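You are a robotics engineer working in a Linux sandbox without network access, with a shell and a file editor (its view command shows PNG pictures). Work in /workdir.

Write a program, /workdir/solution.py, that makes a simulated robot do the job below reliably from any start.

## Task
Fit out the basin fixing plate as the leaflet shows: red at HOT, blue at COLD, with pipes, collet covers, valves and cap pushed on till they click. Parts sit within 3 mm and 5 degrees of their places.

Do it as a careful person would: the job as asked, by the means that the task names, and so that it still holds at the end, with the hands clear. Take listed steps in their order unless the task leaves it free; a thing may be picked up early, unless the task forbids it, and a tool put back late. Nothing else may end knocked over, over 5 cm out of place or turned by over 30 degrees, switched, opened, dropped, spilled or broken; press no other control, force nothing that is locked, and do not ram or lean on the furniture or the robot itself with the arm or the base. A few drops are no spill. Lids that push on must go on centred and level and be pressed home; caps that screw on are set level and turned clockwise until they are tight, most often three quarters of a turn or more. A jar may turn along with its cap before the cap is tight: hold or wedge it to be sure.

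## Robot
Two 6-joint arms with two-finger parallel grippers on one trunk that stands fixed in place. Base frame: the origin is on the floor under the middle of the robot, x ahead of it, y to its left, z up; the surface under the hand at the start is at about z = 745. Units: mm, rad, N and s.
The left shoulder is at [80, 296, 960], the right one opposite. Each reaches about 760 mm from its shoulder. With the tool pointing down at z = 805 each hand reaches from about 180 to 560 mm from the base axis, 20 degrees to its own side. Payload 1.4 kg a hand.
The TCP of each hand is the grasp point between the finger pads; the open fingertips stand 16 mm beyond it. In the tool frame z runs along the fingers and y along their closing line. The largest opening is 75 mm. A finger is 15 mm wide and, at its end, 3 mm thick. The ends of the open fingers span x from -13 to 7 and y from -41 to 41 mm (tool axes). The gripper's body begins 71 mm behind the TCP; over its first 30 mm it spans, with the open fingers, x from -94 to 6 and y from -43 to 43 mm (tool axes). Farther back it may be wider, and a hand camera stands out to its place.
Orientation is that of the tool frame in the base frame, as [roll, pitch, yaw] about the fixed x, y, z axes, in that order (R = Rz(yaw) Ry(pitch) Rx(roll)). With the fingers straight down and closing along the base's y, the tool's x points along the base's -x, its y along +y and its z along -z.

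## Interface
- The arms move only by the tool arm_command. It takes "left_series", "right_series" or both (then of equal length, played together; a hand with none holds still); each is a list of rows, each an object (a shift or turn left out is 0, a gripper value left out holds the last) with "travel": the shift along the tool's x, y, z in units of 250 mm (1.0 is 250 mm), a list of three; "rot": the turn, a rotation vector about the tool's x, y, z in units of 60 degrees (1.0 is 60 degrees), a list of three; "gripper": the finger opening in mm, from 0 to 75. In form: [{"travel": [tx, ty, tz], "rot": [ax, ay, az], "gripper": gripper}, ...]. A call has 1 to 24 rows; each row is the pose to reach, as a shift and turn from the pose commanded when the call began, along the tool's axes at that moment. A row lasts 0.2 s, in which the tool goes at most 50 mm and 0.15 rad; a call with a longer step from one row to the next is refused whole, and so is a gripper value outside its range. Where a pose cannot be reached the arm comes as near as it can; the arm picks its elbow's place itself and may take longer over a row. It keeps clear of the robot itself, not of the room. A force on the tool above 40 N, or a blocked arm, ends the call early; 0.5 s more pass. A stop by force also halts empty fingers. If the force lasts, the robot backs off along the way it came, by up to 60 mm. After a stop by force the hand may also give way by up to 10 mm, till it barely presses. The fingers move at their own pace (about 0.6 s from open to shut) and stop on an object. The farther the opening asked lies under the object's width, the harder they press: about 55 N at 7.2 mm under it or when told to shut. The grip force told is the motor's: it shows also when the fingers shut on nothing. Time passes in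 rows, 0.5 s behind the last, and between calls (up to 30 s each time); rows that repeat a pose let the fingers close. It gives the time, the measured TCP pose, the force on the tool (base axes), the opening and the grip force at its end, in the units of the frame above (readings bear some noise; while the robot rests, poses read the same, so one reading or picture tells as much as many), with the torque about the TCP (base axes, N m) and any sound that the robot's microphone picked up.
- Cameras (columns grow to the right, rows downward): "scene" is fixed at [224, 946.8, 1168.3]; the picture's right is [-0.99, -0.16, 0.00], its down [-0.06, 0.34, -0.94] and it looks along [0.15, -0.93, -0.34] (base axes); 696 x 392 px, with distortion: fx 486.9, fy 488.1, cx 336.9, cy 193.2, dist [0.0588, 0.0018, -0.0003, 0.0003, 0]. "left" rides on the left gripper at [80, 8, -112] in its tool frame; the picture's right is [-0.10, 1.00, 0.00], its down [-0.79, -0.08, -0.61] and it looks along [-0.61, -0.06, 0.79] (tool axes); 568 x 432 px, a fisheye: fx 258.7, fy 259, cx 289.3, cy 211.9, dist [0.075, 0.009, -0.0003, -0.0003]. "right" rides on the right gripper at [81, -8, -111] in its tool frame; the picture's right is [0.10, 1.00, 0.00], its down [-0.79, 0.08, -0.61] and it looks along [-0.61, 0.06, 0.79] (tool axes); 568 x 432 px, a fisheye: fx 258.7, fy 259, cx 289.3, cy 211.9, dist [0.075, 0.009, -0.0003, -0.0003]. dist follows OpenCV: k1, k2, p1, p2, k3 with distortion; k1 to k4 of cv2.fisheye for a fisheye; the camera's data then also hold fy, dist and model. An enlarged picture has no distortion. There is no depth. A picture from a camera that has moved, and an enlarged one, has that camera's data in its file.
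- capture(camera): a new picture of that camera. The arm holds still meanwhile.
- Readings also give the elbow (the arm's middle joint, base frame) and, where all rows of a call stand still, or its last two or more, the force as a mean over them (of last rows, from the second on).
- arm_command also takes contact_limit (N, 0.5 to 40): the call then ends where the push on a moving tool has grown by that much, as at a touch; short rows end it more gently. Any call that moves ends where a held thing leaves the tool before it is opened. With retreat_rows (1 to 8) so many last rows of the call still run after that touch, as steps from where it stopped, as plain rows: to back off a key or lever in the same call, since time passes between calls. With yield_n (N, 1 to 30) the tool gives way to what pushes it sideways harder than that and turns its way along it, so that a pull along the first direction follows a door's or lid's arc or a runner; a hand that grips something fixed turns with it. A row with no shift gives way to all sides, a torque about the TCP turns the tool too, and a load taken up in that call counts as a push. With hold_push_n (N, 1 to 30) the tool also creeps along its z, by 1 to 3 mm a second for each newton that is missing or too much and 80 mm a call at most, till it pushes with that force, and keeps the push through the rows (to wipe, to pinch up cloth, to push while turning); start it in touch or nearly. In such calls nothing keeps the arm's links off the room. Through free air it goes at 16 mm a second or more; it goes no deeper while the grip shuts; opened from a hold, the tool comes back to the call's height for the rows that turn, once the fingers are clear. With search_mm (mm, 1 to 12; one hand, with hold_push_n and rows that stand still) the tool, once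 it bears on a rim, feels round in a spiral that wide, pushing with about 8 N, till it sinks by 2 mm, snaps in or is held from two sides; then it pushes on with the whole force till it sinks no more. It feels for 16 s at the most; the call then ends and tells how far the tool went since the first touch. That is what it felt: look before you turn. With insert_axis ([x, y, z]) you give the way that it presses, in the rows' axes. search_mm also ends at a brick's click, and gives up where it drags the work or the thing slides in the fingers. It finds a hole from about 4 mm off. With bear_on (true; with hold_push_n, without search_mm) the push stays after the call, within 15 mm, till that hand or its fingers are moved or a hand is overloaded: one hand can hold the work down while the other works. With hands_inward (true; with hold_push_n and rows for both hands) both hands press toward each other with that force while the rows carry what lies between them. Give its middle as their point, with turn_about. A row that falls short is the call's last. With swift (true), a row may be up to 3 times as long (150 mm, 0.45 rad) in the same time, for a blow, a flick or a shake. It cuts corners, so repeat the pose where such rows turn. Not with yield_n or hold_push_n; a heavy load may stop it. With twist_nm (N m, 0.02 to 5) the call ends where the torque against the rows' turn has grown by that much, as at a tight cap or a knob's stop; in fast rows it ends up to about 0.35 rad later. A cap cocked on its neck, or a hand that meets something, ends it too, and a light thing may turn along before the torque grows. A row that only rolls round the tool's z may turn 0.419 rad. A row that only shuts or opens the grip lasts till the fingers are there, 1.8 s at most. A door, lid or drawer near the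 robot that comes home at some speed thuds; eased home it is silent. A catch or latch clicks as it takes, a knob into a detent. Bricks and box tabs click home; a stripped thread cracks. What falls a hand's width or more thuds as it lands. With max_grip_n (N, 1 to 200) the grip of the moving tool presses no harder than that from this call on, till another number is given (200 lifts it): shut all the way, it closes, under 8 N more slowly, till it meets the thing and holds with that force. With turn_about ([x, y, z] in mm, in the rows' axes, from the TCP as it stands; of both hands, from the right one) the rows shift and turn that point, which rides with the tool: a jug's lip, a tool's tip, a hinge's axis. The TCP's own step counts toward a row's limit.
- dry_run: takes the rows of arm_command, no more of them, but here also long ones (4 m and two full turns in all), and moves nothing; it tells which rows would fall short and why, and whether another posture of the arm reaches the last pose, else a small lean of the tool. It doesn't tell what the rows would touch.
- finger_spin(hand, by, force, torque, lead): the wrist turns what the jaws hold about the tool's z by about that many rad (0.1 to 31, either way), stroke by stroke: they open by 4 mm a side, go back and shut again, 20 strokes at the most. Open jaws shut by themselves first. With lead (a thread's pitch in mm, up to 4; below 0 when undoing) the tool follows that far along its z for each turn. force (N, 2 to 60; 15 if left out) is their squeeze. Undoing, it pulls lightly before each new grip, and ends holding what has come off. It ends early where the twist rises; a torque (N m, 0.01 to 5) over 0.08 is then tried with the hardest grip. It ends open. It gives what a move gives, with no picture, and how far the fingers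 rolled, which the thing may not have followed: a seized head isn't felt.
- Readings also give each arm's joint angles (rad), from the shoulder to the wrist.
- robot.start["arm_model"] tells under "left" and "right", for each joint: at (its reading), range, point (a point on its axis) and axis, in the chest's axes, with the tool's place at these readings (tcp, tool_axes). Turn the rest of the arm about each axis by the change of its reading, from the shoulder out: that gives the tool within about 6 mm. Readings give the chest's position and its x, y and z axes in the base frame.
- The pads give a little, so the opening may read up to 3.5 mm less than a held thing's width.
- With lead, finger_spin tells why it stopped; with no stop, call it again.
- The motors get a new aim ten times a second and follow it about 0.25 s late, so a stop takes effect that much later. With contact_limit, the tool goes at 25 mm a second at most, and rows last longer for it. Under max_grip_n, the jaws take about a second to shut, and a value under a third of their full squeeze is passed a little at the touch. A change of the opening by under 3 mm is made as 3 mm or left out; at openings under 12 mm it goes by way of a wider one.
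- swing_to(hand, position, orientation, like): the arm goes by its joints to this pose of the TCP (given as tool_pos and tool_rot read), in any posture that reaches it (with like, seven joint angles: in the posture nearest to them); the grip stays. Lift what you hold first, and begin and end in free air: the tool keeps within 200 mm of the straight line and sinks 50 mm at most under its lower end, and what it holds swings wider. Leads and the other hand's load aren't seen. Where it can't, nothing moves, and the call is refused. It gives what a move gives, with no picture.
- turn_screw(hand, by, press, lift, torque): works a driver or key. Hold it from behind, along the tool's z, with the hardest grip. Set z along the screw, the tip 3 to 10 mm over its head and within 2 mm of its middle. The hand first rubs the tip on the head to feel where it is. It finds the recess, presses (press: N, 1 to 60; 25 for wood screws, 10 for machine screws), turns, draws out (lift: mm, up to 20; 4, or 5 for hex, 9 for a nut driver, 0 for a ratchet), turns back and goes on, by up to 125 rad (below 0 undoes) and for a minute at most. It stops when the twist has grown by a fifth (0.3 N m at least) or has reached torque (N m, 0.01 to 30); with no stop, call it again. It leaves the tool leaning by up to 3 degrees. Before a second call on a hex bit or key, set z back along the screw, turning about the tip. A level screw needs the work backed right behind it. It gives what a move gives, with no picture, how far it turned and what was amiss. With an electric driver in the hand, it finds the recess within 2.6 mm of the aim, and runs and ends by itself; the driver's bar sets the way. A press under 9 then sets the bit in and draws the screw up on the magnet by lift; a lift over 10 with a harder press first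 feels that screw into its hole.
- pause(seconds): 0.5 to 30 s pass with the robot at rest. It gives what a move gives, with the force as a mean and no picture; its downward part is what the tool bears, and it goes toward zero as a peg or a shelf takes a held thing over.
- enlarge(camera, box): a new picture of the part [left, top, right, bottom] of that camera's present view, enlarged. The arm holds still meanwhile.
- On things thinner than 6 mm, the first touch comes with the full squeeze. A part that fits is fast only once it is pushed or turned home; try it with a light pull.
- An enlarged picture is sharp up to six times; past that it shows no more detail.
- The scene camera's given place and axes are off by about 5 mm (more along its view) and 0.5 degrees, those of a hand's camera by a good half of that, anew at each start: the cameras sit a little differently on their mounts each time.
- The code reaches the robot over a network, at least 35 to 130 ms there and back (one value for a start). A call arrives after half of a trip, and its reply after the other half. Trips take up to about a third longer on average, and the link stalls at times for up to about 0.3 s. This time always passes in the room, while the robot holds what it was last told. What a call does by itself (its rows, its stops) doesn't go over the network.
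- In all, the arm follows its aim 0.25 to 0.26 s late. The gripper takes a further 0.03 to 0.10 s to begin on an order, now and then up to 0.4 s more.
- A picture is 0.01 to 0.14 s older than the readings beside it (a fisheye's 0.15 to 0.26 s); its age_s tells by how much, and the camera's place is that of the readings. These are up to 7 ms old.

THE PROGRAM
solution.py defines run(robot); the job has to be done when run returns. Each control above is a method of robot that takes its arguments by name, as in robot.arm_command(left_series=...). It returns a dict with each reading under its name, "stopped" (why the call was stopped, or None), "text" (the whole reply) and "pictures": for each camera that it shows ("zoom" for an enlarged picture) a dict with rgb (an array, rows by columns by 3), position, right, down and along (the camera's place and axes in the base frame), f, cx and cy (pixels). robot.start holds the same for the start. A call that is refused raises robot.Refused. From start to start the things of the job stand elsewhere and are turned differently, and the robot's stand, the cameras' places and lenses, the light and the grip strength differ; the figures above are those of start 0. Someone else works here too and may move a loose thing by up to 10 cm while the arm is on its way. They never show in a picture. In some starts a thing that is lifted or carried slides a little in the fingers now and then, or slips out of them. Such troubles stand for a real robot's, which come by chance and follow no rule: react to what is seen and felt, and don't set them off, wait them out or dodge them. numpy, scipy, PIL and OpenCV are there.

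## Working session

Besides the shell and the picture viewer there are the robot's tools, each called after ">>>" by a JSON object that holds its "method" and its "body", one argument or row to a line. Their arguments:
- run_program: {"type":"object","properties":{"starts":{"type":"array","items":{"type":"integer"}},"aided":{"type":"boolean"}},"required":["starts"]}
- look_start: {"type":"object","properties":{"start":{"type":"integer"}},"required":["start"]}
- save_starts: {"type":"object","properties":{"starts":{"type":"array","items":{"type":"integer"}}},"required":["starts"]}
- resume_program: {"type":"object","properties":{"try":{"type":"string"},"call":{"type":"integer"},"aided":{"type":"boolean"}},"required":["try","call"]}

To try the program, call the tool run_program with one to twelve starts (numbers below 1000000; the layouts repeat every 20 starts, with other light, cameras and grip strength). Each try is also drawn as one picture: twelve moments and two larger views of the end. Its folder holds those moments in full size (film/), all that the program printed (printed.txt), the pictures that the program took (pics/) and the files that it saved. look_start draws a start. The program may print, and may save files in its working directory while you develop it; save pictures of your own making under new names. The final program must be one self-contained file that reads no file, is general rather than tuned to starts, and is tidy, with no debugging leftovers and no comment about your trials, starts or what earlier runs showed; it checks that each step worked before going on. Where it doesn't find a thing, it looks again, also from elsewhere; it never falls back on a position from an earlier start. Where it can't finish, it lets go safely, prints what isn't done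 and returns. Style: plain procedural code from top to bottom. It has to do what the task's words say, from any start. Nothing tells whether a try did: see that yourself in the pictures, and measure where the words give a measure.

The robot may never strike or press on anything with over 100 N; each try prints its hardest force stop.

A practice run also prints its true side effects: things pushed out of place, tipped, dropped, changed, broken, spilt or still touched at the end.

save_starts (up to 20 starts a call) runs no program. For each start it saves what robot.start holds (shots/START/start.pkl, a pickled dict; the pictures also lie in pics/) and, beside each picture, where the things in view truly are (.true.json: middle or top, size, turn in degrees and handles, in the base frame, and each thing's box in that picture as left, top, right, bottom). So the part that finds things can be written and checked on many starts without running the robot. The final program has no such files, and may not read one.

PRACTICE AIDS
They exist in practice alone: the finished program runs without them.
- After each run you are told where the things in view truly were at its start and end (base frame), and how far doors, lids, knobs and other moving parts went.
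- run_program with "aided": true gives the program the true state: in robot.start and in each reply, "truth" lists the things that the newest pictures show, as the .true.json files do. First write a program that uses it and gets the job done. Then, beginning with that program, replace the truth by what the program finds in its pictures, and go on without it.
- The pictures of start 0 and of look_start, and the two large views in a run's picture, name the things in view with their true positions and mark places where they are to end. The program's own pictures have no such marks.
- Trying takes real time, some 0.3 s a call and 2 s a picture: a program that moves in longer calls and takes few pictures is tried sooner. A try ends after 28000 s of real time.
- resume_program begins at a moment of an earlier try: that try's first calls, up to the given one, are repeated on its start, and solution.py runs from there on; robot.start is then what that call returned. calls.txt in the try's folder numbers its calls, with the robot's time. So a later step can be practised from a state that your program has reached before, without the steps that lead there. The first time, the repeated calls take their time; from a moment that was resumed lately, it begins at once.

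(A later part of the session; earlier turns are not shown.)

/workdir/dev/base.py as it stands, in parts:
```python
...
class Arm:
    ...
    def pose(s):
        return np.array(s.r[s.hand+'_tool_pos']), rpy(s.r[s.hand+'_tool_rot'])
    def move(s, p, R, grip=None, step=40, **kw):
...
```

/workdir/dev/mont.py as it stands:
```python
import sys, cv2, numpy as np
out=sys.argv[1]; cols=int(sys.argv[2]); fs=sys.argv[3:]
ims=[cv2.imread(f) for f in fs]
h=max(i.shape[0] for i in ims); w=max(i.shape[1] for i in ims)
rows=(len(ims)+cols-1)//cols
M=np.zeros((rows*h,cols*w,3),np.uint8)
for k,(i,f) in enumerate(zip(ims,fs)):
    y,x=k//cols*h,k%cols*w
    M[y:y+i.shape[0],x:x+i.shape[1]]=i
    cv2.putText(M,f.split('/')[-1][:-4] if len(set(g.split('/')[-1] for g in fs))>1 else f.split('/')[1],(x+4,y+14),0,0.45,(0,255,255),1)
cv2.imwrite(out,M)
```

View /tmp/m.png

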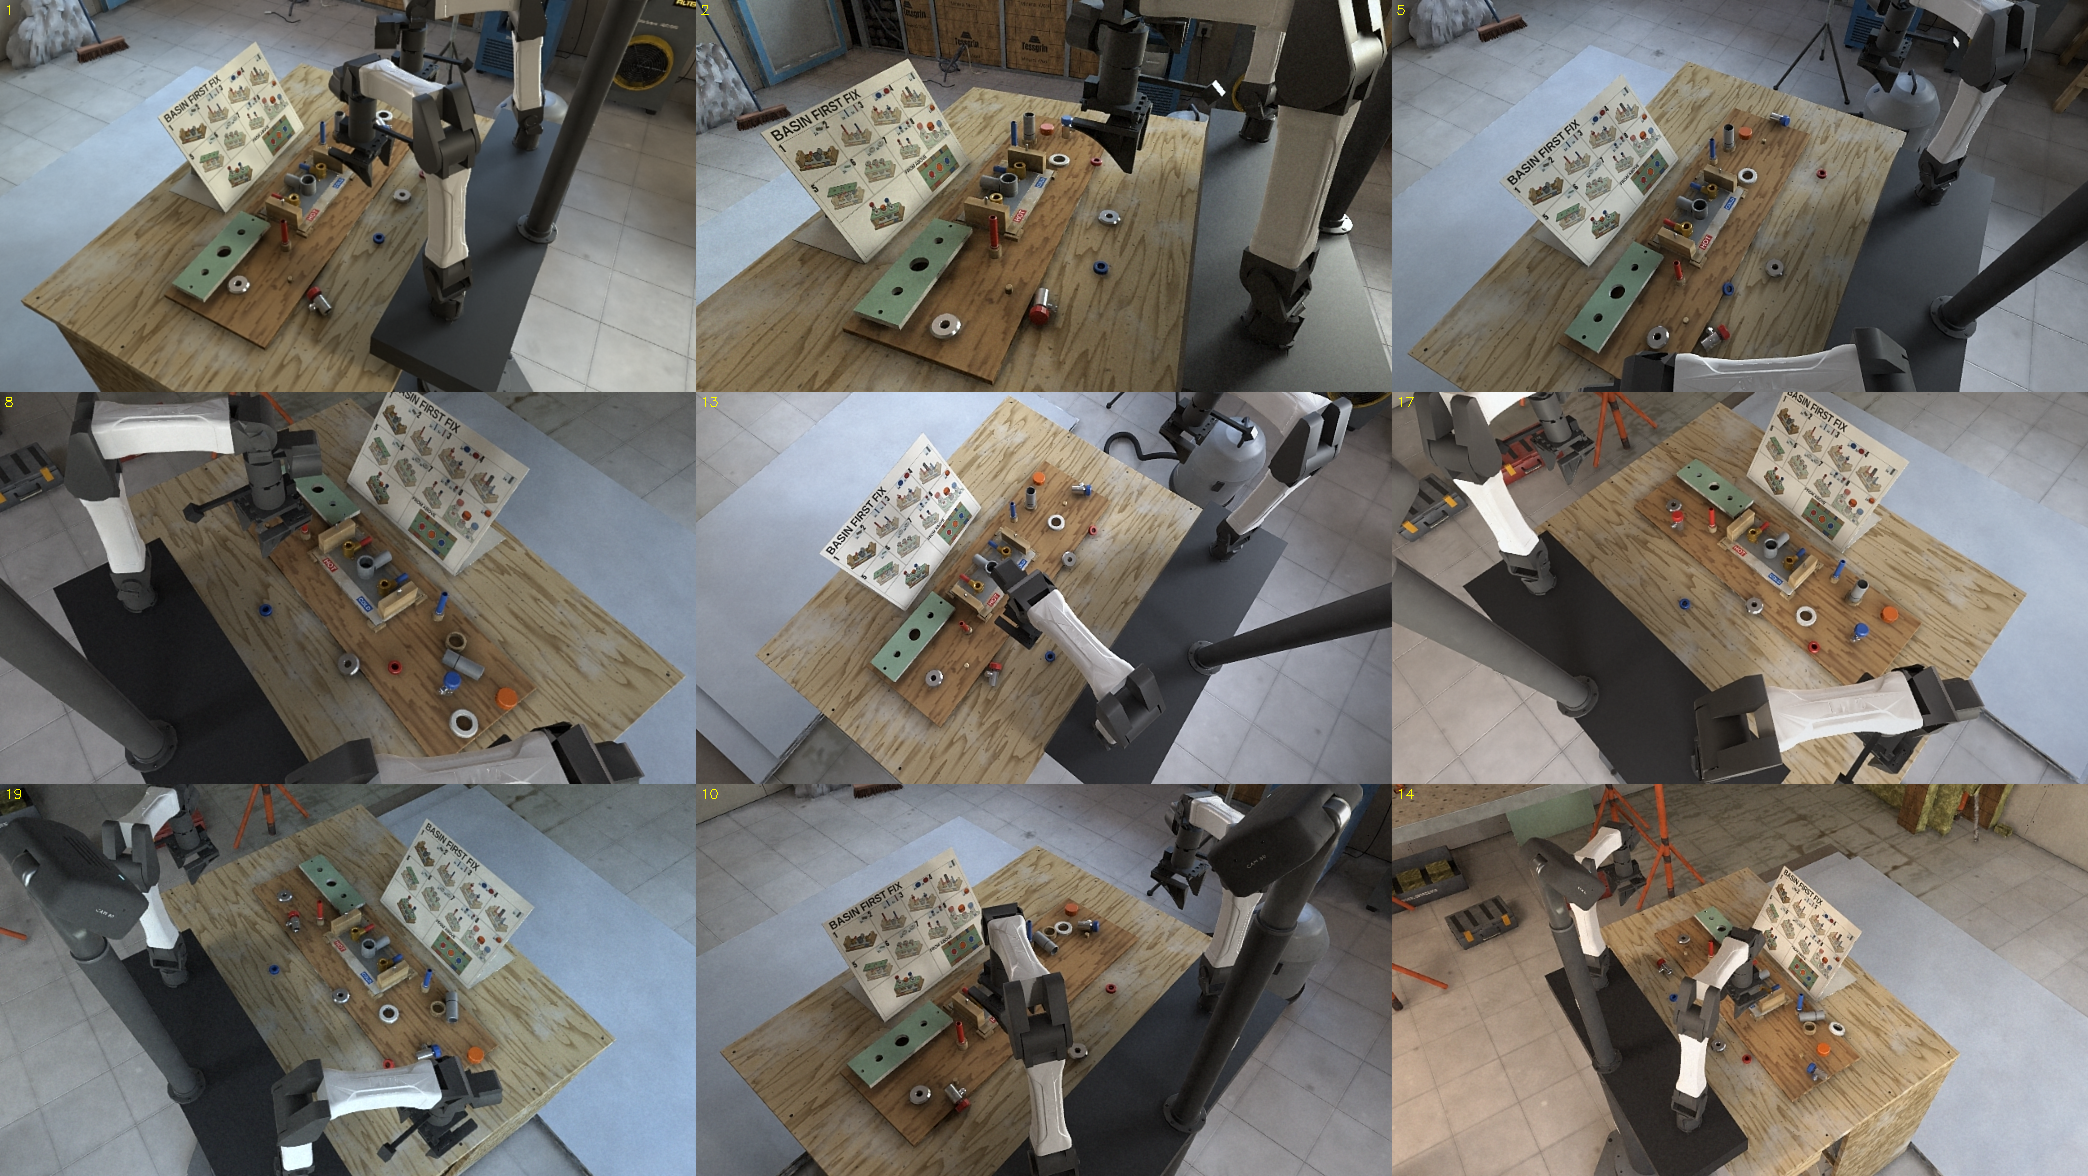

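```bash
cd /workdir; cat > dev/kin0.py <<'EOF'
import pickle,numpy as np
from scipy.spatial.transform import Rotation as Rot
np.set_printoptions(precision=3,suppress=True,linewidth=200)
for s in (0,5,11):
  d=pickle.load(open(f'shots/{s}/start.pkl','rb'))
  for h in ('left','right'):
    m=d['arm_model'][h]
    at=np.array(m['at']);pts=np.array(m['point']);ax=np.array(m['axis'])
    q0=np.array([0,0,0,np.pi/2,np.pi/2*0,np.pi/2,0])
    R=np.eye(3);t=np.zeros(3);out=[]
    for j in range(7):
        if j==2: continue
        out.append((R@pts[j]+t,R@ax[j]))
        Q=Rot.from_rotvec(ax[j]/np.linalg.norm(ax[j])*(q0[j]-at[j])).as_matrix()
        t=t+R@(pts[j]-Q@pts[j]);R=R@Q
    print(s,h)
    if s==0:
        for o in out: print('  ',*o)
    print('  tcp',R@np.array(m['tcp'])+t,(R@np.array(m['tool_axes']).T).T.ravel())
EOF
python3 dev/kin0.py
```

```text
0 left
   [ 60.  300.  -40.9] [ 0.  0. -1.]
   [ 79.99  299.953  -0.   ] [-0.  1.  0.]
   [ 79.996 299.932 263.952] [-0.  1. -0.]
   [325.029 299.973 323.969] [-0.  1.  0.]
   [399.001 299.964 363.47 ] [0. 0. 1.]
   [434.33 299.97 323.98] [-1. -0.  0.]
  tcp [565.287 300.002 279.927] [-0.  0. -1. -0.  1.  0.  1.  0. -0.]
0 right
   [  60.  -300.   -40.9] [0. 0. 1.]
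   [  80.036 -299.956    0.   ] [0. 1. 0.]
   [  80.026 -299.92   263.984] [0. 1. 0.]
   [ 324.99  -299.959  323.936] [0. 1. 0.]
   [ 398.986 -300.     363.486] [-0.  0. -1.]
   [ 434.291 -300.02   323.953] [ 1. -0. -0.]
  tcp [ 565.26  -300.022  279.945] [-0. -0. -1.  0.  1. -0.  1. -0. -0.]
5 left
  tcp [565.352 300.015 280.051] [-0.  0. -1. -0.  1.  0.  1.  0.  0.]
5 right
  tcp [ 565.276 -299.973  280.065] [ 0. -0. -1. -0.  1. -0.  1.  0.  0.]
11 left
  tcp [565.278 300.02  279.96 ] [ 0. -0. -1.  0.  1. -0.  1. -0.  0.]
11 right
  tcp [ 565.241 -299.994  279.986] [ 0.  0. -1.  0.  1.  0.  1. -0.  0.]
```

```bash
cd /workdir
cat > dev/kin.py <<'EOF'
import numpy as np
from scipy.spatial.transform import Rotation as Rot
DOWN = np.array([[-1,0,0],[0,1,0],[0,0,-1.]])
def Rz(a): return Rot.from_euler('z', a).as_matrix()
def Ry(a): return Rot.from_euler('y', a).as_matrix()
def Rx(a): return Rot.from_euler('x', a).as_matrix()
LO=np.array([-2.583,-1.536,0.035,-1.536,0.035,-2.059]);HI=np.array([3.019,2.059,3.054,1.536,3.107,2.059])
FA=np.hypot(245,60);FO=np.arctan2(60,245)
def ik(hand,p,R):
    s=1 if hand=='left' else -1
    W=p-166.3*R[:,2]-44*R[:,0]-np.array([60,300*s,960])
    az=np.arctan2(W[1],W[0]); Rl=Rz(-az)@R; z=Rl[:,2]
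    pitch=np.arctan2(-z[2],z[0]); yaw=np.arcsin(z[1])
    r=np.hypot(W[0],W[1])-20-74*np.cos(pitch); h=W[2]+74*np.sin(pitch)
    D=np.hypot(r,h)
    c=(264**2+FA**2-D*D)/(2*264*FA)
    if abs(c)>1: return None,D
    el=np.arccos(c); a=np.arccos((264**2+D*D-FA**2)/(2*264*D))
    q2=np.pi/2-np.arctan2(h,r)-a
    q4=el-FO
    q5=pitch-(q2-(q4-np.pi/2))
    B=Ry(pitch)@Rz(yaw)@np.array([[0,0,1],[0,1,0],[-1,0,0.]])
    M=B.T@Rl; roll=np.arctan2(M[1,0],M[0,0])
    return np.array([-s*az,q2,q4,q5,np.pi/2+s*yaw,-s*roll]),D
def ok(hand,p,R,Dmax=500,m=0.08):
    q,D=ik(hand,np.array(p,float),R)
    return q is not None and D<Dmax and (q>LO+m).all() and (q<HI-m).all()
def tool(az,tilt,roll=0): return Rz(np.radians(az))@Ry(-np.radians(tilt))@DOWN@Rz(np.radians(roll))
if __name__=='__main__':
    np.set_printoptions(precision=3,suppress=True,linewidth=200)
    print(ik('left',np.array([554.2,119.5,1003.9]),Rot.from_euler('xyz',[-3.107,1.173,2.967]).as_matrix()),'[0.396, 0.243, 0.0, 1.883, -0.15, 1.74, 0.087]')
    print(ik('right',np.array([283.8,-433.2,981]),Rot.from_euler('xyz',[-3.134,-0.005,3.129]).as_matrix()),'[-0.457, 0.106, 0.0, 1.71, 1.328, 1.58, -0.445]')
    def mint(hand,p,az=None):
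        s=1 if hand=='left' else -1
        a=np.degrees(np.arctan2(p[1]-300*s,p[0]-60)) if az is None else az
        for t in range(0,91):
            if ok(hand,p,tool(a,t)): return t
    for px in (530,580):
      for py in (-30,20,70,120):
        o=[]
        for name,dy,z in (('hot',60,810),('waste',0,850),('cold',-60,810)):
            o+=[name,mint('left',(px,py+dy,z)),mint('right',(px,py+dy,z)),'|']
        o+=['coldpipe',mint('right',(px+65,py-190,835)),'hotpipe',mint('left',(px-50,py+190,835)),'cap',mint('right',(px+85,py-380,765))]
        print(px,py,*o)
EOF
python3 dev/kin.py
```

```text
(array([ 0.397,  0.243,  1.258, -0.152,  1.741,  0.087]), np.float64(351.7271293751139)) [0.396, 0.243, 0.0, 1.883, -0.15, 1.74, 0.087]
(array([-0.458,  0.104,  1.429,  1.326,  1.58 , -0.446]), np.float64(382.56330507435433)) [-0.457, 0.106, 0.0, 1.71, 1.328, 1.58, -0.445]
530 -30 hot 18 26 | waste 28 20 | cold 34 12 | coldpipe 19 hotpipe 0 cap 22
530 20 hot 13 33 | waste 21 26 | cold 27 17 | coldpipe 21 hotpipe 0 cap 20
530 70 hot 8 41 | waste 16 33 | cold 20 23 | coldpipe 24 hotpipe 0 cap 20
530 120 hot 5 50 | waste 11 41 | cold 15 30 | coldpipe 29 hotpipe 0 cap 20
580 -30 hot 28 35 | waste 37 30 | cold 44 22 | coldpipe 30 hotpipe 7 cap 34
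580 20 hot 23 42 | waste 31 36 | cold 37 27 | coldpipe 32 hotpipe 4 cap 32
580 70 hot 19 51 | waste 26 42 | cold 30 33 | coldpipe 35 hotpipe 3 cap 32
580 120 hot 16 61 | waste 22 50 | cold 25 39 | coldpipe 39 hotpipe 2 cap 32
```

```bash
cd /workdir; sed -i 's/return np.array(\[-s\*az,q2,q4,q5/return np.array([-s*az,q2,np.pi-q4,q5/' dev/kin.py
cat >> dev/base.py <<'EOF'
def tool(az,tilt,roll=0): return Rz(np.radians(az))@Ry(-np.radians(tilt))@DOWN@Rz(np.radians(roll))
def proj(c,P):
    P=np.atleast_2d(P)-c['position']
    X=np.stack([P@c['right'],P@c['down'],P@c['along']],1)
    if c.get('model')=='fisheye':
        r=np.hypot(X[:,0],X[:,1]); th=np.arctan2(r,X[:,2]); k=c['dist']
        d=th*(1+k[0]*th**2+k[1]*th**4+k[2]*th**6+k[3]*th**8)/np.maximum(r,1e-9)
        return np.stack([c['cx']+c['f']*X[:,0]*d,c['cy']+c['fy']*X[:,1]*d],1)
    x=X[:,:2]/X[:,2:]; r2=(x**2).sum(1,keepdims=True); k=c.get('dist',[0,0])
    x=x*(1+k[0]*r2+k[1]*r2*r2)
    return x*[c['f'],c.get('fy',c['f'])]+[c['cx'],c['cy']]
def zoom_at(robot,name,c,P,half,aspect=1.0):
    u,v=proj(c,np.array(P,float))[0]
    return robot.enlarge(camera=name,box=[int(u-half),int(v-half*aspect),int(u+half),int(v+half*aspect)])
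EOF
cat dev/base.py > solution.py; cat >> solution.py <<'EOF'
import pickle
def run(robot):
    S=robot.start['pictures']['scene']
    L=Arm(robot,'left')
    L.move([330,520,1000],tool(9,0))
    r=L.move([330,520,900],tool(9,0))
    p,R=L.pose()
    zoom_at(robot,'scene',S,p+[0,0,70],190,0.56)
    zoom_at(robot,'scene',S,p+[0,0,25],110,0.56)
    r=L.move([330,520,900],tool(99,0),grip=15)
    r=L.move([330,520,900],tool(99,0),grip=15)
    p,R=L.pose()
    zoom_at(robot,'scene',S,p+[0,0,70],190,0.56)
    zoom_at(robot,'scene',S,p+[0,0,25],110,0.56)
    robot.capture(camera='left')
    robot.enlarge(camera='left',box=[210,130,370,290])
    r=L.move([330,520,900],tool(99,0),grip=75)
    r=L.move([330,520,900],tool(99,0),grip=75)
    zoom_at(robot,'scene',S,p+[0,0,70],190,0.56)
    L.move([300,520,1050],tool(30,0))
    for P in ([530,130,800],[530,10,800],[480,260,800],[347,352,763],[408,193,763],[600,-160,780],[590,420,779],[470,-200,765]):
        zoom_at(robot,'scene',S,P,58,0.56)
EOF
```

```text
(no output)
```

>>> {"method": "run_program", "body": {
  "starts": [0]
}}

```text
start 0: the program ran to its end; ended at 15 s after 22 calls; force stops 0; side effects: none; picture: runs/004_start0/film.png
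truly, at the start (base frame, mm): chrome pipe rose middle [493.0, 310.0, 763.0], turned -81.0 degrees; chrome pipe rose middle [408.0, 193.0, 763.0], turned -177.0 degrees; moisture board patch middle [590.0, 360.0, 779.0], turned -90.0 degrees; waste pipe collar middle [441.0, -110.0, 762.0], turned 96.0 degrees; hot tail pipe middle [480.0, 260.0, 807.0], turned -90.0 degrees; hot collet cover middle [461.0, -200.0, 762.0], turned -144.0 degrees; hot stop valve middle [347.0, 352.0, 763.0], turned -94.0 degrees; cold tail pipe middle [595.0, -120.0, 807.0], turned -90.0 degrees; cold collet cover middle [298.0, 201.0, 750.0], turned -66.0 degrees; cold stop valve middle [504.0, -308.0, 771.0], turned -58.0 degrees; waste tail pipe middle [608.0, -161.0, 773.0], turned -116.0 degrees; waste test cap middle [567.0, -249.0, 767.0], turned 144.0 degrees; basin fixing plate middle [530.0, 70.0, 798.0], turned -90.0 degrees; basin tails board middle [510.0, 70.0, 762.0], turned -90.0 degrees
truly, at the end (base frame, mm): chrome pipe rose middle [493.0, 310.0, 763.0], turned -81.0 degrees; chrome pipe rose middle [408.0, 193.0, 763.0], turned -177.0 degrees; moisture board patch middle [590.0, 360.0, 779.0], turned -90.0 degrees; waste pipe collar middle [441.0, -110.0, 762.0], turned 96.0 degrees; hot tail pipe middle [480.0, 260.0, 807.0], turned -90.0 degrees; hot collet cover middle [461.0, -200.0, 762.0], turned -144.0 degrees; hot stop valve middle [347.0, 352.0, 763.0], turned -94.0 degrees; cold tail pipe middle [595.0, -120.0, 807.0], turned -90.0 degrees; cold collet cover middle [298.0, 201.0, 750.0], turned -66.0 degrees; cold stop valve middle [504.0, -308.0, 771.0], turned -58.0 degrees; waste tail pipe middle [608.0, -161.0, 773.0], turned -116.0 degrees
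```

```bash
cd /workdir; ls runs/004_start0/pics/*.png | xargs -n1 basename | tr '\n' ' '; P=runs/004_start0/pics; python3 dev/mont.py /tmp/m.png 2 $P/00[3478]_zoom.png $P/010_zoom.png $P/013_zoom.png;  python3 dev/mont.py /tmp/m2.png 2 $P/01[5-9]_zoom.png $P/02?_zoom.png
```

```text
000_left.png 000_right.png 000_scene.png 003_zoom.png 004_zoom.png 008_zoom.png 009_zoom.png 010_left.png 011_zoom.png 014_zoom.png 017_zoom.png 018_zoom.png 019_zoom.png 020_zoom.png 021_zoom.png 022_zoom.png 023_zoom.png 024_zoom.png [ WARN:0@0.031] global loadsave.cpp:275 findDecoder imread_('runs/004_start0/pics/010_zoom.png'): can't open/read file: check file path/integrity
[ WARN:0@0.031] global loadsave.cpp:275 findDecoder imread_('runs/004_start0/pics/013_zoom.png'): can't open/read file: check file path/integrity
Traceback (most recent call last):
  File "/workdir/dev/mont.py", line 4, in <module>
    h=max(i.shape[0] for i in ims); w=max(i.shape[1] for i in ims)
  File "/workdir/dev/mont.py", line 4, in <genexpr>
    h=max(i.shape[0] for i in ims); w=max(i.shape[1] for i in ims)
          ^^^^^^^
AttributeError: 'NoneType' object has no attribute 'shape'
```

View /tmp/m.png

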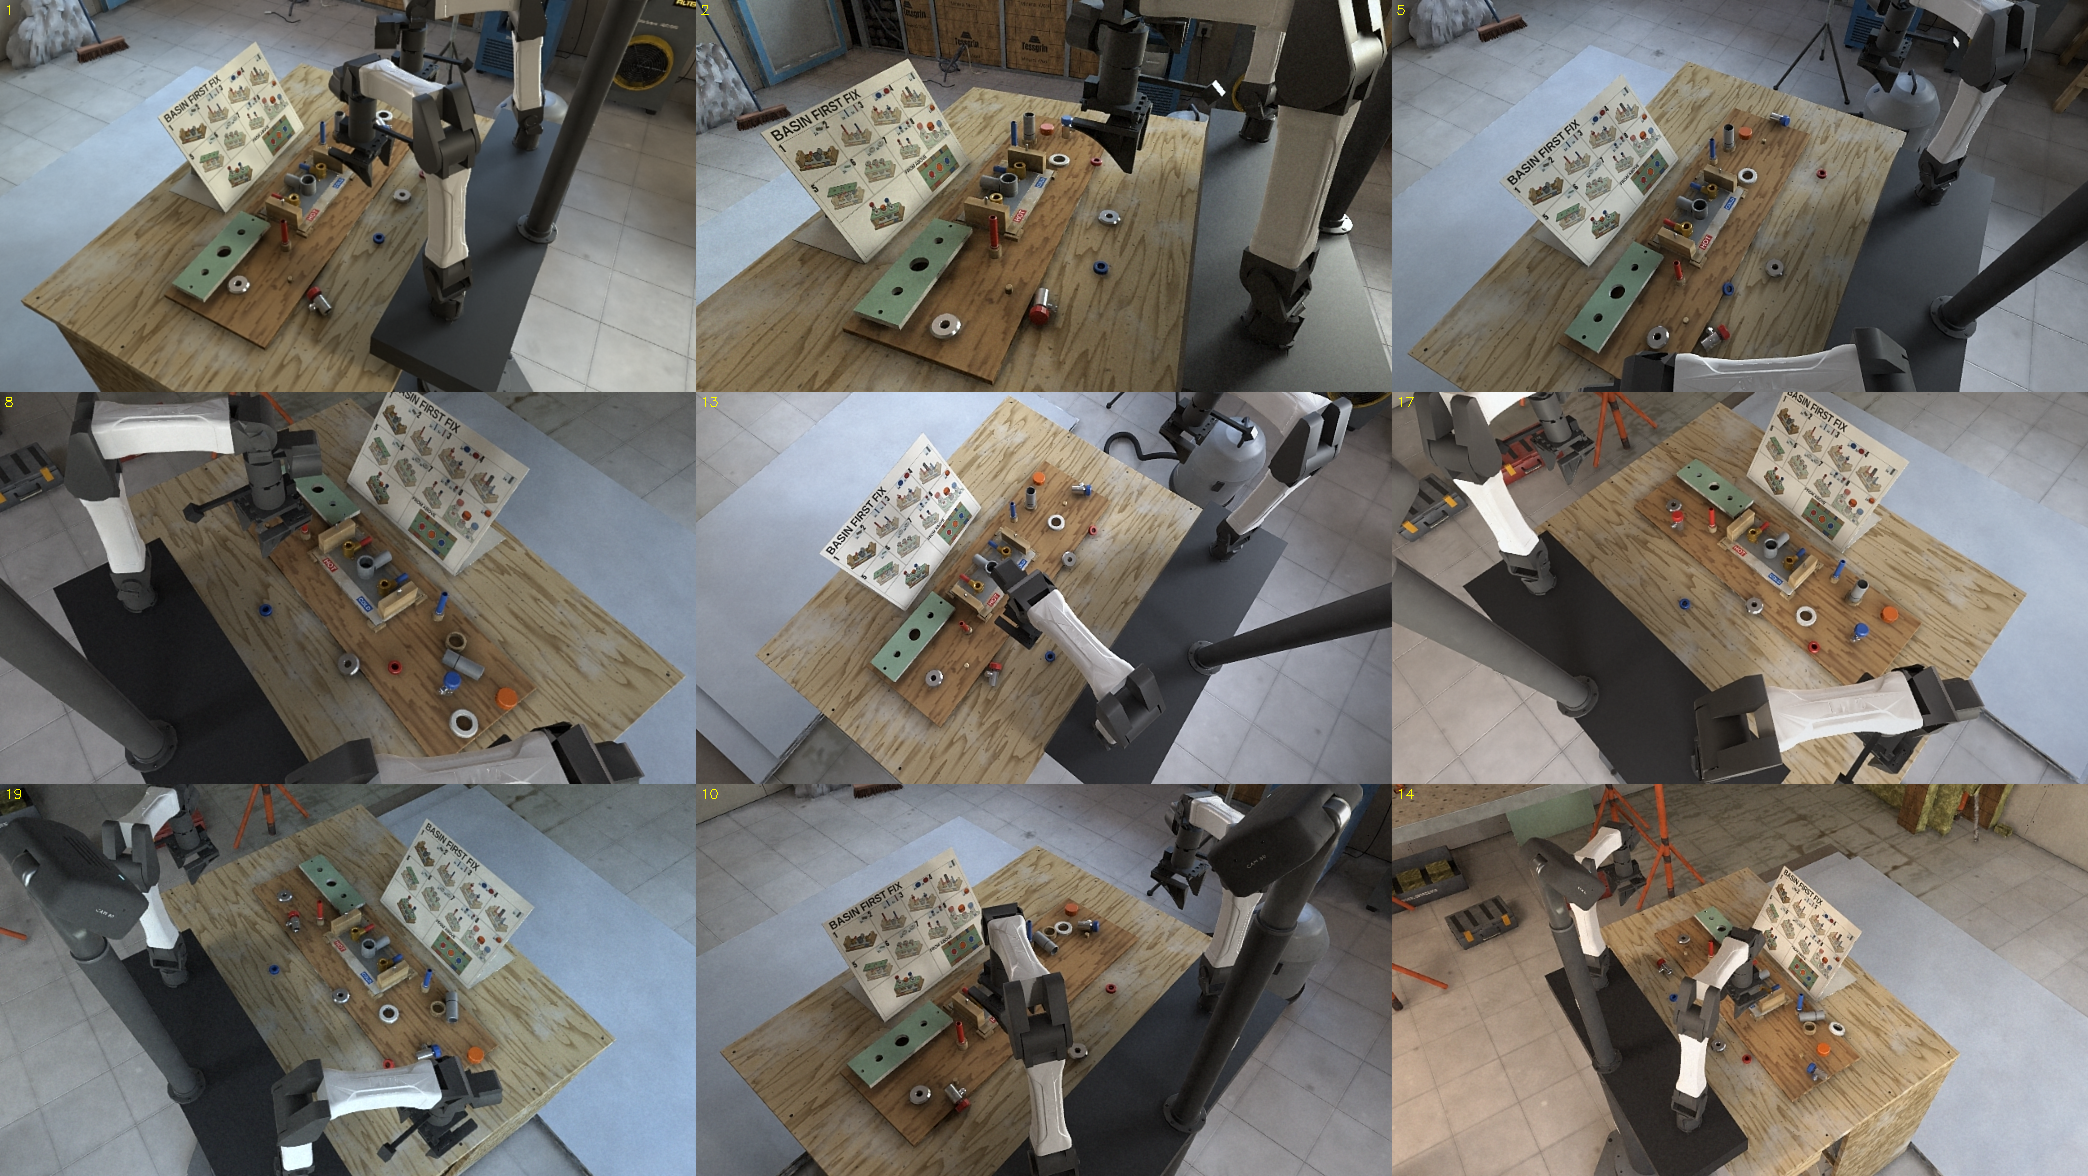

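View /tmp/m2.png

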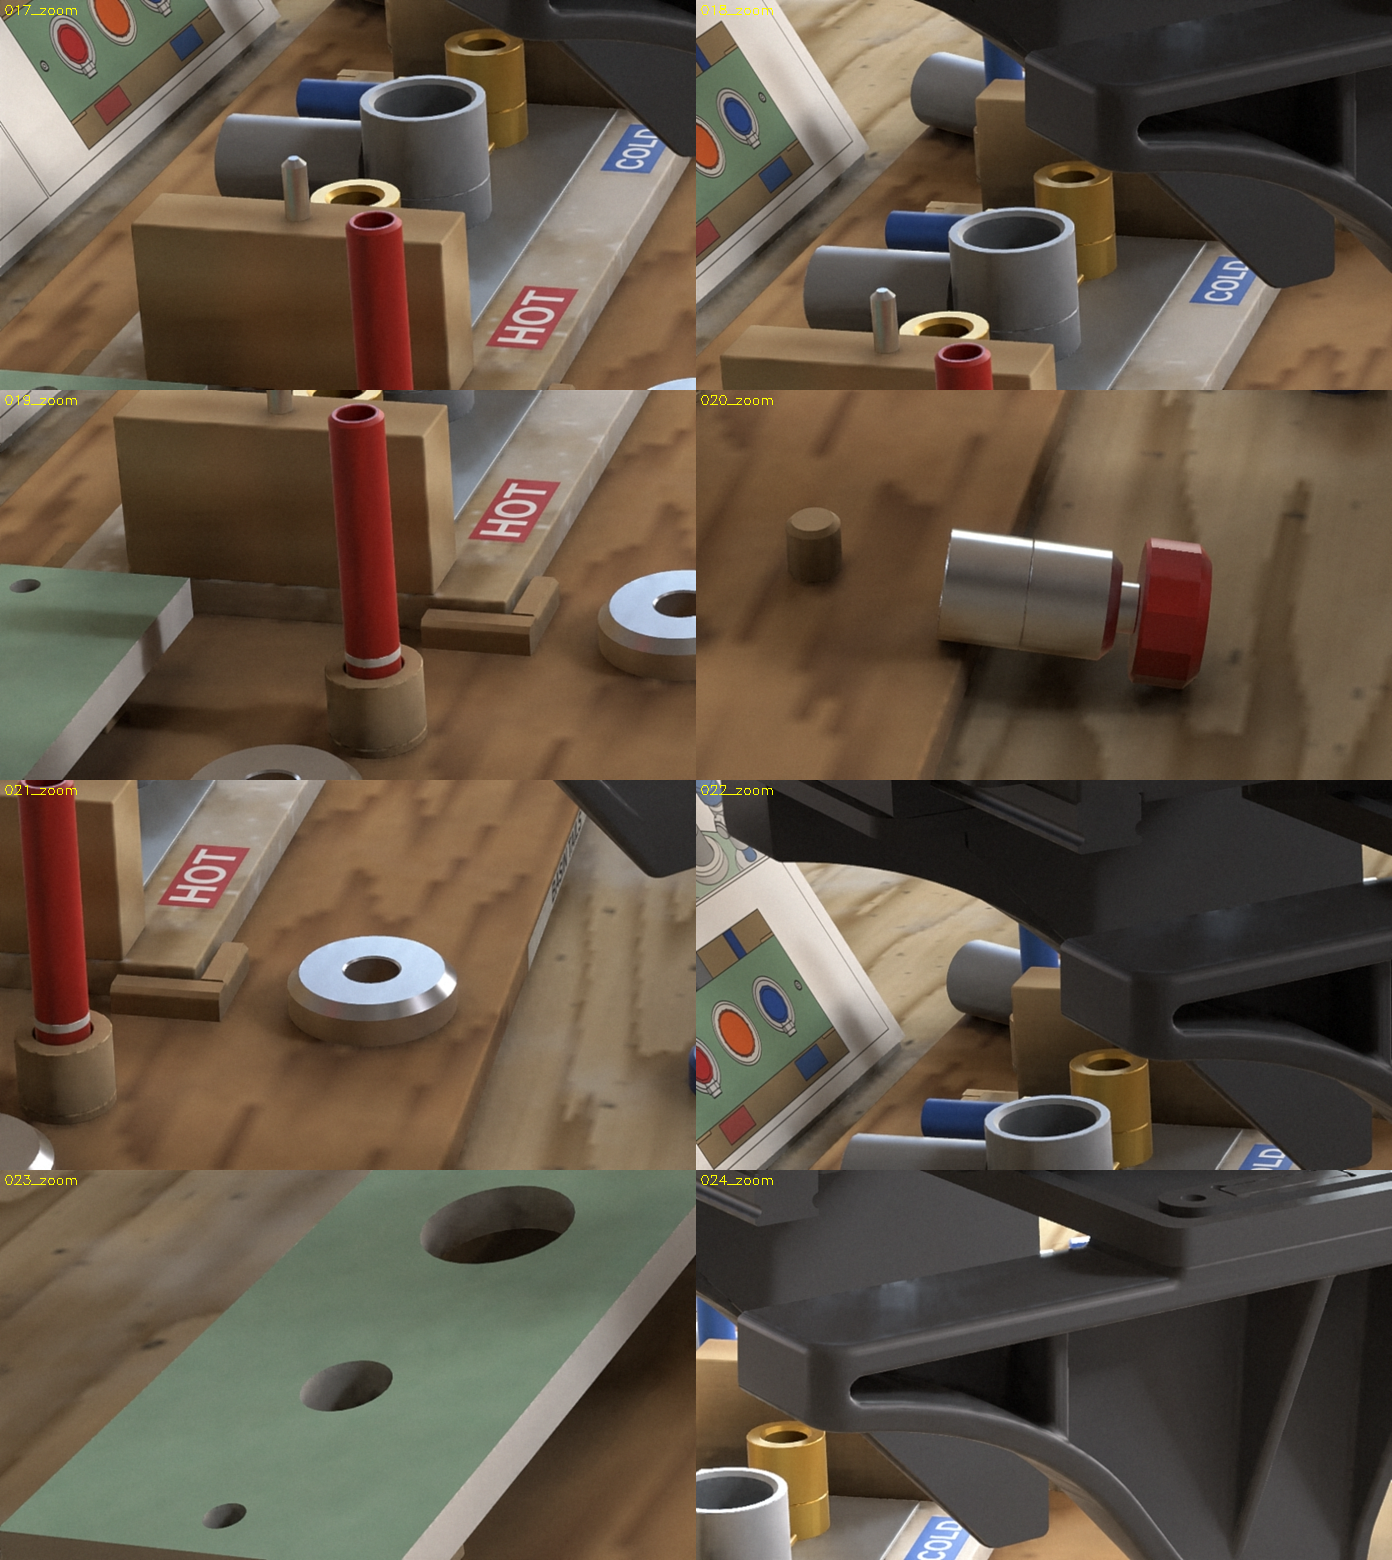

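```bash
cd /workdir; P=runs/004_start0/pics; python3 dev/mont.py /tmp/m.png 2 $P/00[3489]_zoom.png $P/014_zoom.png $P/011_zoom.png; cat $P/004_zoom.json
```

```text
{"position": [224.0, 946.8, 1168.3], "right": [-0.9867, -0.1625, 0.0], "down": [-0.0554, 0.3365, -0.94], "along": [0.1528, -0.9275, -0.341], "f": 1546.0, "cx": 442.1, "cy": -24.0, "age_s": 0.06}
```

View /tmp/m.png

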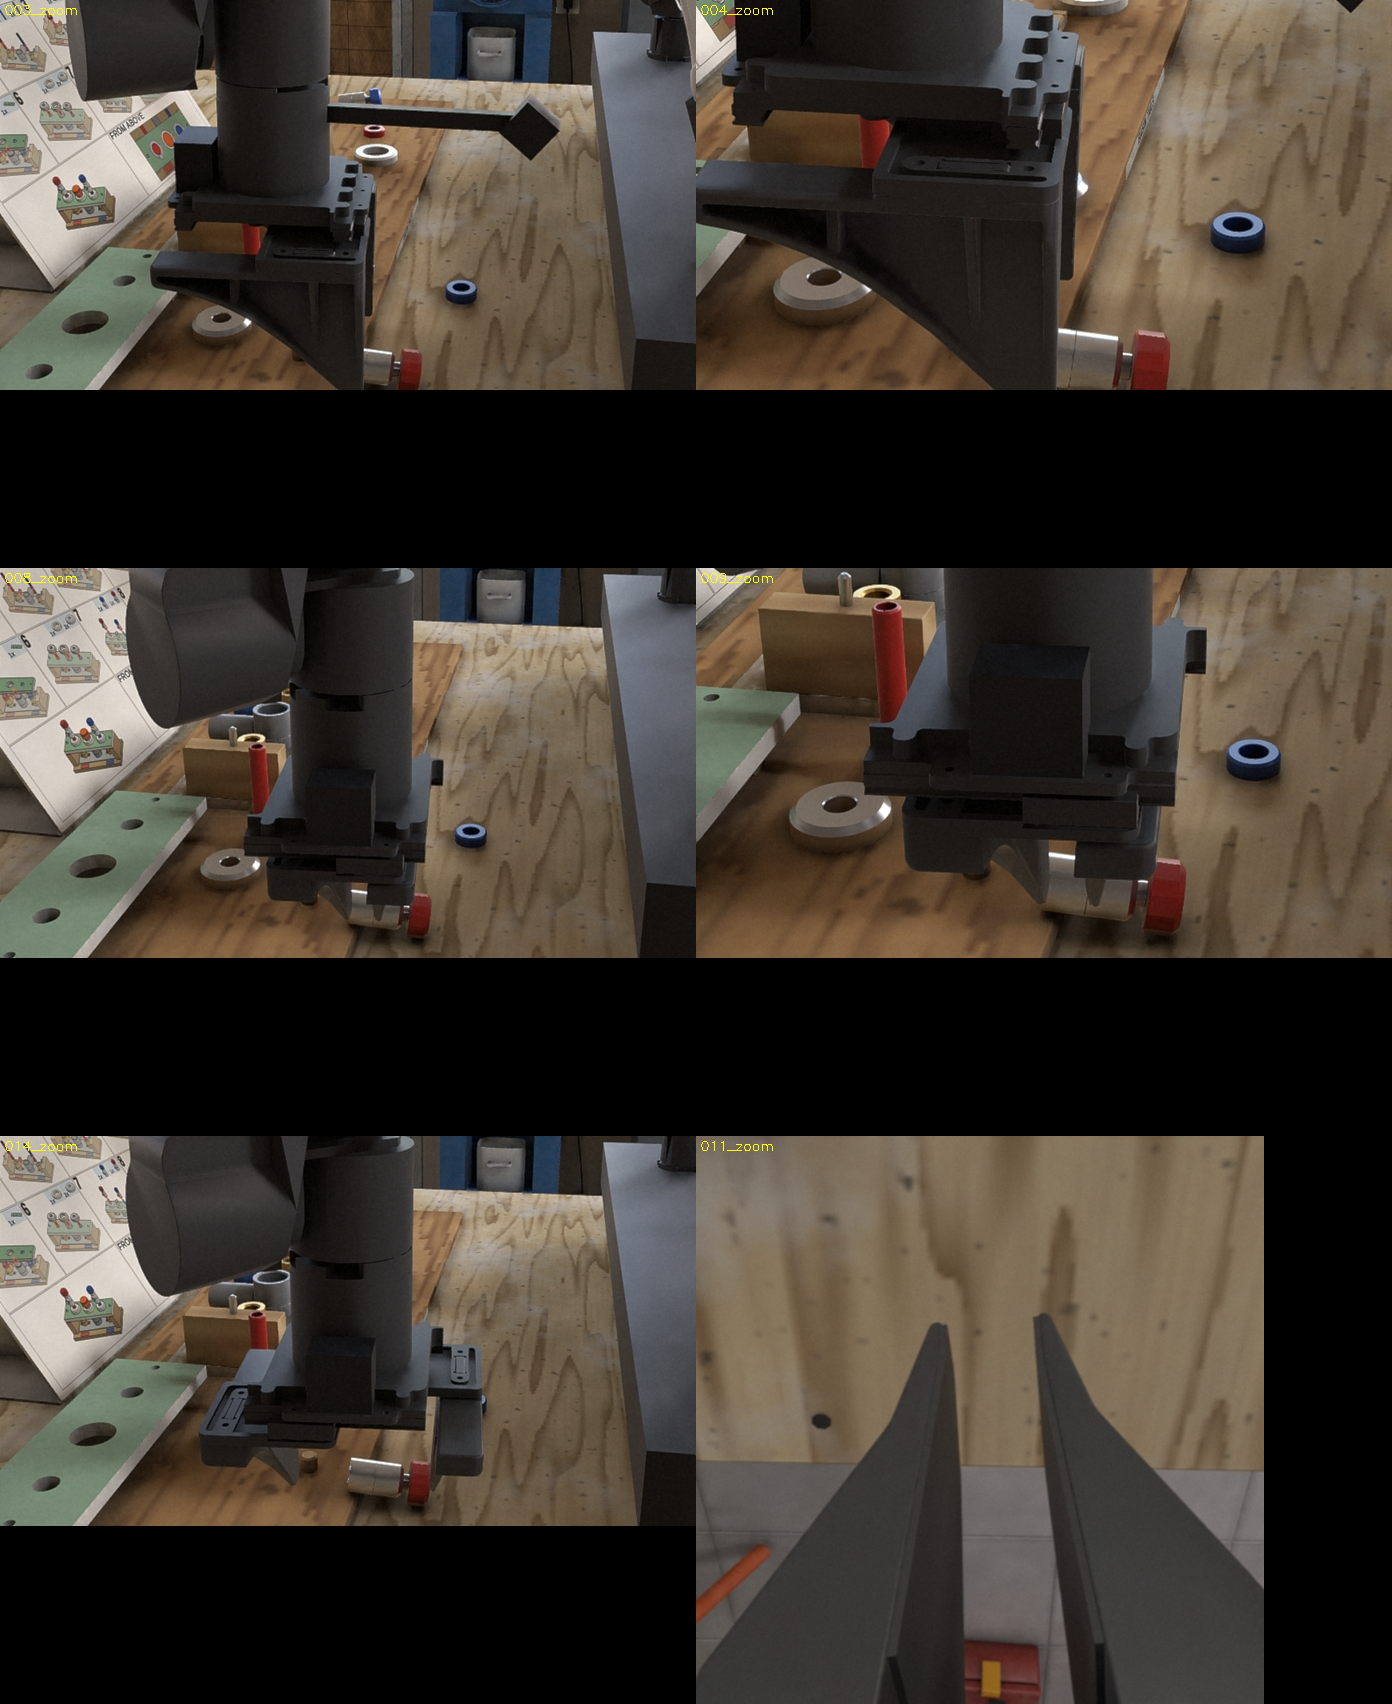

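```bash
cd /workdir; cat >> dev/base.py <<'EOF'
import pickle
class Log:
    def __init__(s,robot):
        s._r=robot; s.start=robot.start; s.Refused=robot.Refused; s.log=[]
    def __getattr__(s,n):
        f=getattr(s._r,n)
        def g(**kw):
            r=f(**kw)
            s.log.append((n,kw,{k:(v if k!='pictures' else {c:{a:b for a,b in p.items() if a!='rgb'} for c,p in v.items()}) for k,v in r.items()}))
            pickle.dump(s.log,open('log.pkl','wb'))
            return r
        return g
EOF
cat dev/base.py > solution.py; cat >> solution.py <<'EOF'
def run(robot):
    robot=Log(robot)
    S=robot.start['pictures']['scene']
    L=Arm(robot,'left'); Rr=Arm(robot,'right')
    L.move([330,500,1020],tool(9,0))
    V=np.stack([S['right'],S['along'],S['down']],1)*[1,-1,1]
    if np.linalg.det(V)<0: V[:,1]*=-1
    L.move([290,540,985],V); L.move([290,540,985],V)
    p,R=L.pose()
    zoom_at(robot,'scene',S,p-45*R[:,2]-35*R[:,0],130,0.56)
    V2=V@Rz(np.pi/2)
    L.move([290,540,985],V2,grip=30); L.move([290,540,985],V2)
    p,R=L.pose()
    zoom_at(robot,'scene',S,p-45*R[:,2],130,0.56)
    V2=V@Rz(-np.pi/2)
    L.move([290,540,985],V2,grip=30); L.move([290,540,985],V2)
    p,R=L.pose()
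    zoom_at(robot,'scene',S,p-45*R[:,2],130,0.56)
    L.move([330,450,1000],tool(9,0),grip=75)
    rng=np.random.default_rng(0)
    for A,hand,s in ((L,'left',1),(Rr,'right',-1)):
        for p,az,t,ro in [((400,300,950),0,0,0),((480,400,900),15,0,0),((520,330,900),0,0,30),((520,200,900),-10,5,0),((530,130,880),-20,15,0),((530,70,880),-25,20,0),((550,10,880),-30,35,0),((550,70,900),-25,35,0),((500,70,920),-25,15,-30),((500,70,920),-25,15,40),((430,100,900),-25,0,0),((350,200,850),-20,0,0),((350,200,850),-20,0,-60),((350,200,850),-20,0,60),((350,200,850),-20,30,0),((400,300,950),0,0,0)]:
            q=np.array([p[0],p[1]*s,p[2]])
            r=A.move(q,tool(az*s,t,ro*s))
            robot.pause(seconds=0.5)
            r=robot.capture(camera=hand)
            print(hand,q,np.round(A.pose()[0]-q,1),np.round(np.degrees(Rot.from_matrix(A.R.T@A.pose()[1]).as_rotvec()),1),A.r[hand+'_contact_force'])
        A.move([300,450*s,1000],tool(30*s,0))
EOF
```

```text
(no output)
```

>>> {"method": "run_program", "body": {
  "starts": [0]
}}

```text
start 0: the program ran to its end; ended at 123 s after 110 calls; force stops 0; side effects: none; picture: runs/005_start0/film.png
truly, at the start (base frame, mm): chrome pipe rose middle [493.0, 310.0, 763.0], turned -81.0 degrees; chrome pipe rose middle [408.0, 193.0, 763.0], turned -177.0 degrees; moisture board patch middle [590.0, 360.0, 779.0], turned -90.0 degrees; waste pipe collar middle [441.0, -110.0, 762.0], turned 96.0 degrees; hot tail pipe middle [480.0, 260.0, 807.0], turned -90.0 degrees; hot collet cover middle [461.0, -200.0, 762.0], turned -144.0 degrees; hot stop valve middle [347.0, 352.0, 763.0], turned -94.0 degrees; cold tail pipe middle [595.0, -120.0, 807.0], turned -90.0 degrees; cold collet cover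 middle [298.0, 201.0, 750.0], turned -66.0 degrees; cold stop valve middle [504.0, -308.0, 771.0], turned -58.0 degrees; waste tail pipe middle [608.0, -161.0, 773.0], turned -116.0 degrees; waste test cap middle [567.0, -249.0, 767.0], turned 144.0 degrees; basin fixing plate middle [530.0, 70.0, 798.0], turned -90.0 degrees; basin tails board middle [510.0, 70.0, 762.0], turned -90.0 degrees
truly, at the end (base frame, mm): chrome pipe rose middle [493.0, 310.0, 763.0], turned -81.0 degrees; chrome pipe rose middle [408.0, 193.0, 763.0], turned -177.0 degrees; moisture board patch middle [590.0, 360.0, 779.0], turned -90.0 degrees; waste pipe collar middle [441.0, -110.0, 762.0], turned 96.0 degrees; hot tail pipe middle [480.0, 260.0, 807.0], turned -90.0 degrees; hot collet cover middle [461.0, -200.0, 762.0], turned -144.0 degrees; hot stop valve middle [347.0, 352.0, 763.0], turned -94.0 degrees; cold tail pipe middle [595.0, -120.0, 807.0], turned -90.0 degrees; cold collet cover middle [298.0, 201.0, 750.0], turned -66.0 degrees; cold stop valve middle [504.0, -308.0, 771.0], turned -58.0 degrees; waste tail pipe middle [608.0, -161.0, 773.0], turned -116.0 degrees; waste test cap middle [567.0, -249.0, 767.0], turned 144.0 degrees
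left [400 300 950] [-10.3 -17.2  -2.8] [-0.2  0.7  2. ] [-6.4, -0.1, -2.1]
left [480 400 900] [ -1.9 -19.7  -2.7] [-0.4 -1.3  1.5] [-9.7, -2.1, -3.3]
left [520 330 900] [ -2.3 -22.2   2. ] [-0.9 -1.  -1.2] [-11.8, -0.1, -2.4]
left [520 200 900] [ -9.3 -20.3  -1.5] [0.3 0.5 3.2] [-4.2, 0.7, -0.8]
left [530 130 880] [-19.2 -21.7 -23.5] [0.1 4.4 0.2] [7.8, -6.3, -1.5]
left [530  70 880] [-15.2 -21.2 -12. ] [0.5 2.1 1.2] [-4.6, 0.9, -1.7]
left [550  10 880] [-15.2 -18.5 -22.3] [0.8 3.3 0.1] [10.7, -6.3, 0.2]
left [550  70 900] [ -6.9 -20.6 -12.5] [ 0.3  1.4 -0.1] [8.6, -4.3, 0.3]
left [500  70 920] [ -0.7 -20.4   3.9] [ 0.8 -2.5  2.6] [-10.6, 5.4, -2.7]
left [500  70 920] [ -8.8 -20.   -9.3] [ 0.9  0.6 -1.7] [8.0, -4.9, 2.7]
left [430 100 900] [ -3.1 -18.4 -16.1] [-0.9  0.8  2.8] [9.4, -6.3, 0.1]
left [350 200 850] [-13.5 -15.3  -7.6] [-0.8  3.1  0.1] [5.3, -1.8, -1.4]
left [350 200 850] [ -6.4 -17.1  -8.7] [-1.3  0.1  3. ] [5.6, -1.8, -1.2]
left [350 200 850] [ -5.6 -16.5  -8.8] [ 0.7  1.2 -1.6] [5.4, -2.9, -0.3]
left [350 200 850] [ -8.6 -19.3  -8. ] [1.2 2.  2.8] [3.8, -2.7, -0.8]
left [400 300 950] [  6.9 -21.1  -3. ] [ 0.  -4.   1.2] [-5.6, 0.1, -1.8]
right [ 400 -300  950] [-5.1 -1.4  1.3] [ 0.   0.3 -1.5] [-6.9, -0.3, -2.1]
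right [ 480 -400  900] [ 1.2 -0.4  1.7] [ 0.2 -1.4 -1.1] [-9.5, 1.9, -3.1]
right [ 520 -330  900] [-0.7  1.1  6.3] [ 0.6 -0.9  1.4] [-10.4, 0.6, -2.5]
right [ 520 -200  900] [-4.1 -1.2  1.2] [-0.4  0.8 -2.6] [-2.1, 0.2, 0.1]
right [ 530 -130  880] [-12.6  -0.2 -14.2] [-0.4  4.2  0.6] [10.8, 4.6, 0.6]
right [530 -70 880] [ -9.3  -1.5 -10.2] [-0.6  2.7 -0.4] [-0.7, 1.7, -1.2]
right [550 -10 880] [ -7.6  -3.2 -16.1] [-0.6  3.5  0.4] [10.7, 6.6, -0.7]
right [550 -70 900] [-0.5 -0.9 -8.2] [-0.   1.4  0.7] [8.6, 4.0, 1.3]
right [500 -70 920] [ 3.9 -1.2  8. ] [-0.5 -2.  -1.1] [-11.4, -5.7, -4.0]
right [500 -70 920] [ -3.   -2.2 -12.1] [-1.6  1.4  2.6] [10.6, 6.2, 3.0]
right [ 430 -100  900] [  3.9   0.7 -10.3] [ 0.8  0.6 -2.2] [8.0, 5.4, 0.2]
right [ 350 -200  850] [-8.2 -3.  -4. ] [0.3 3.1 0.6] [5.3, 2.3, -2.2]
right [ 350 -200  850] [-1.8  0.1 -3.7] [ 1.2  0.6 -2.3] [4.0, 1.5, -0.7]
right [ 350 -200  850] [-1.  -2.8 -3.1] [-1.1  1.   2.4] [5.4, 1.5, -1.3]
right [ 350 -200  850] [-4.7  1.1 -4. ] [-1.1  2.2 -2.3] [5.7, 2.0, -1.0]
right [ 400 -300  950] [11.8  2.   0.9] [-0.5 -3.8 -1.1] [-4.8, -1.0, -1.8]
```

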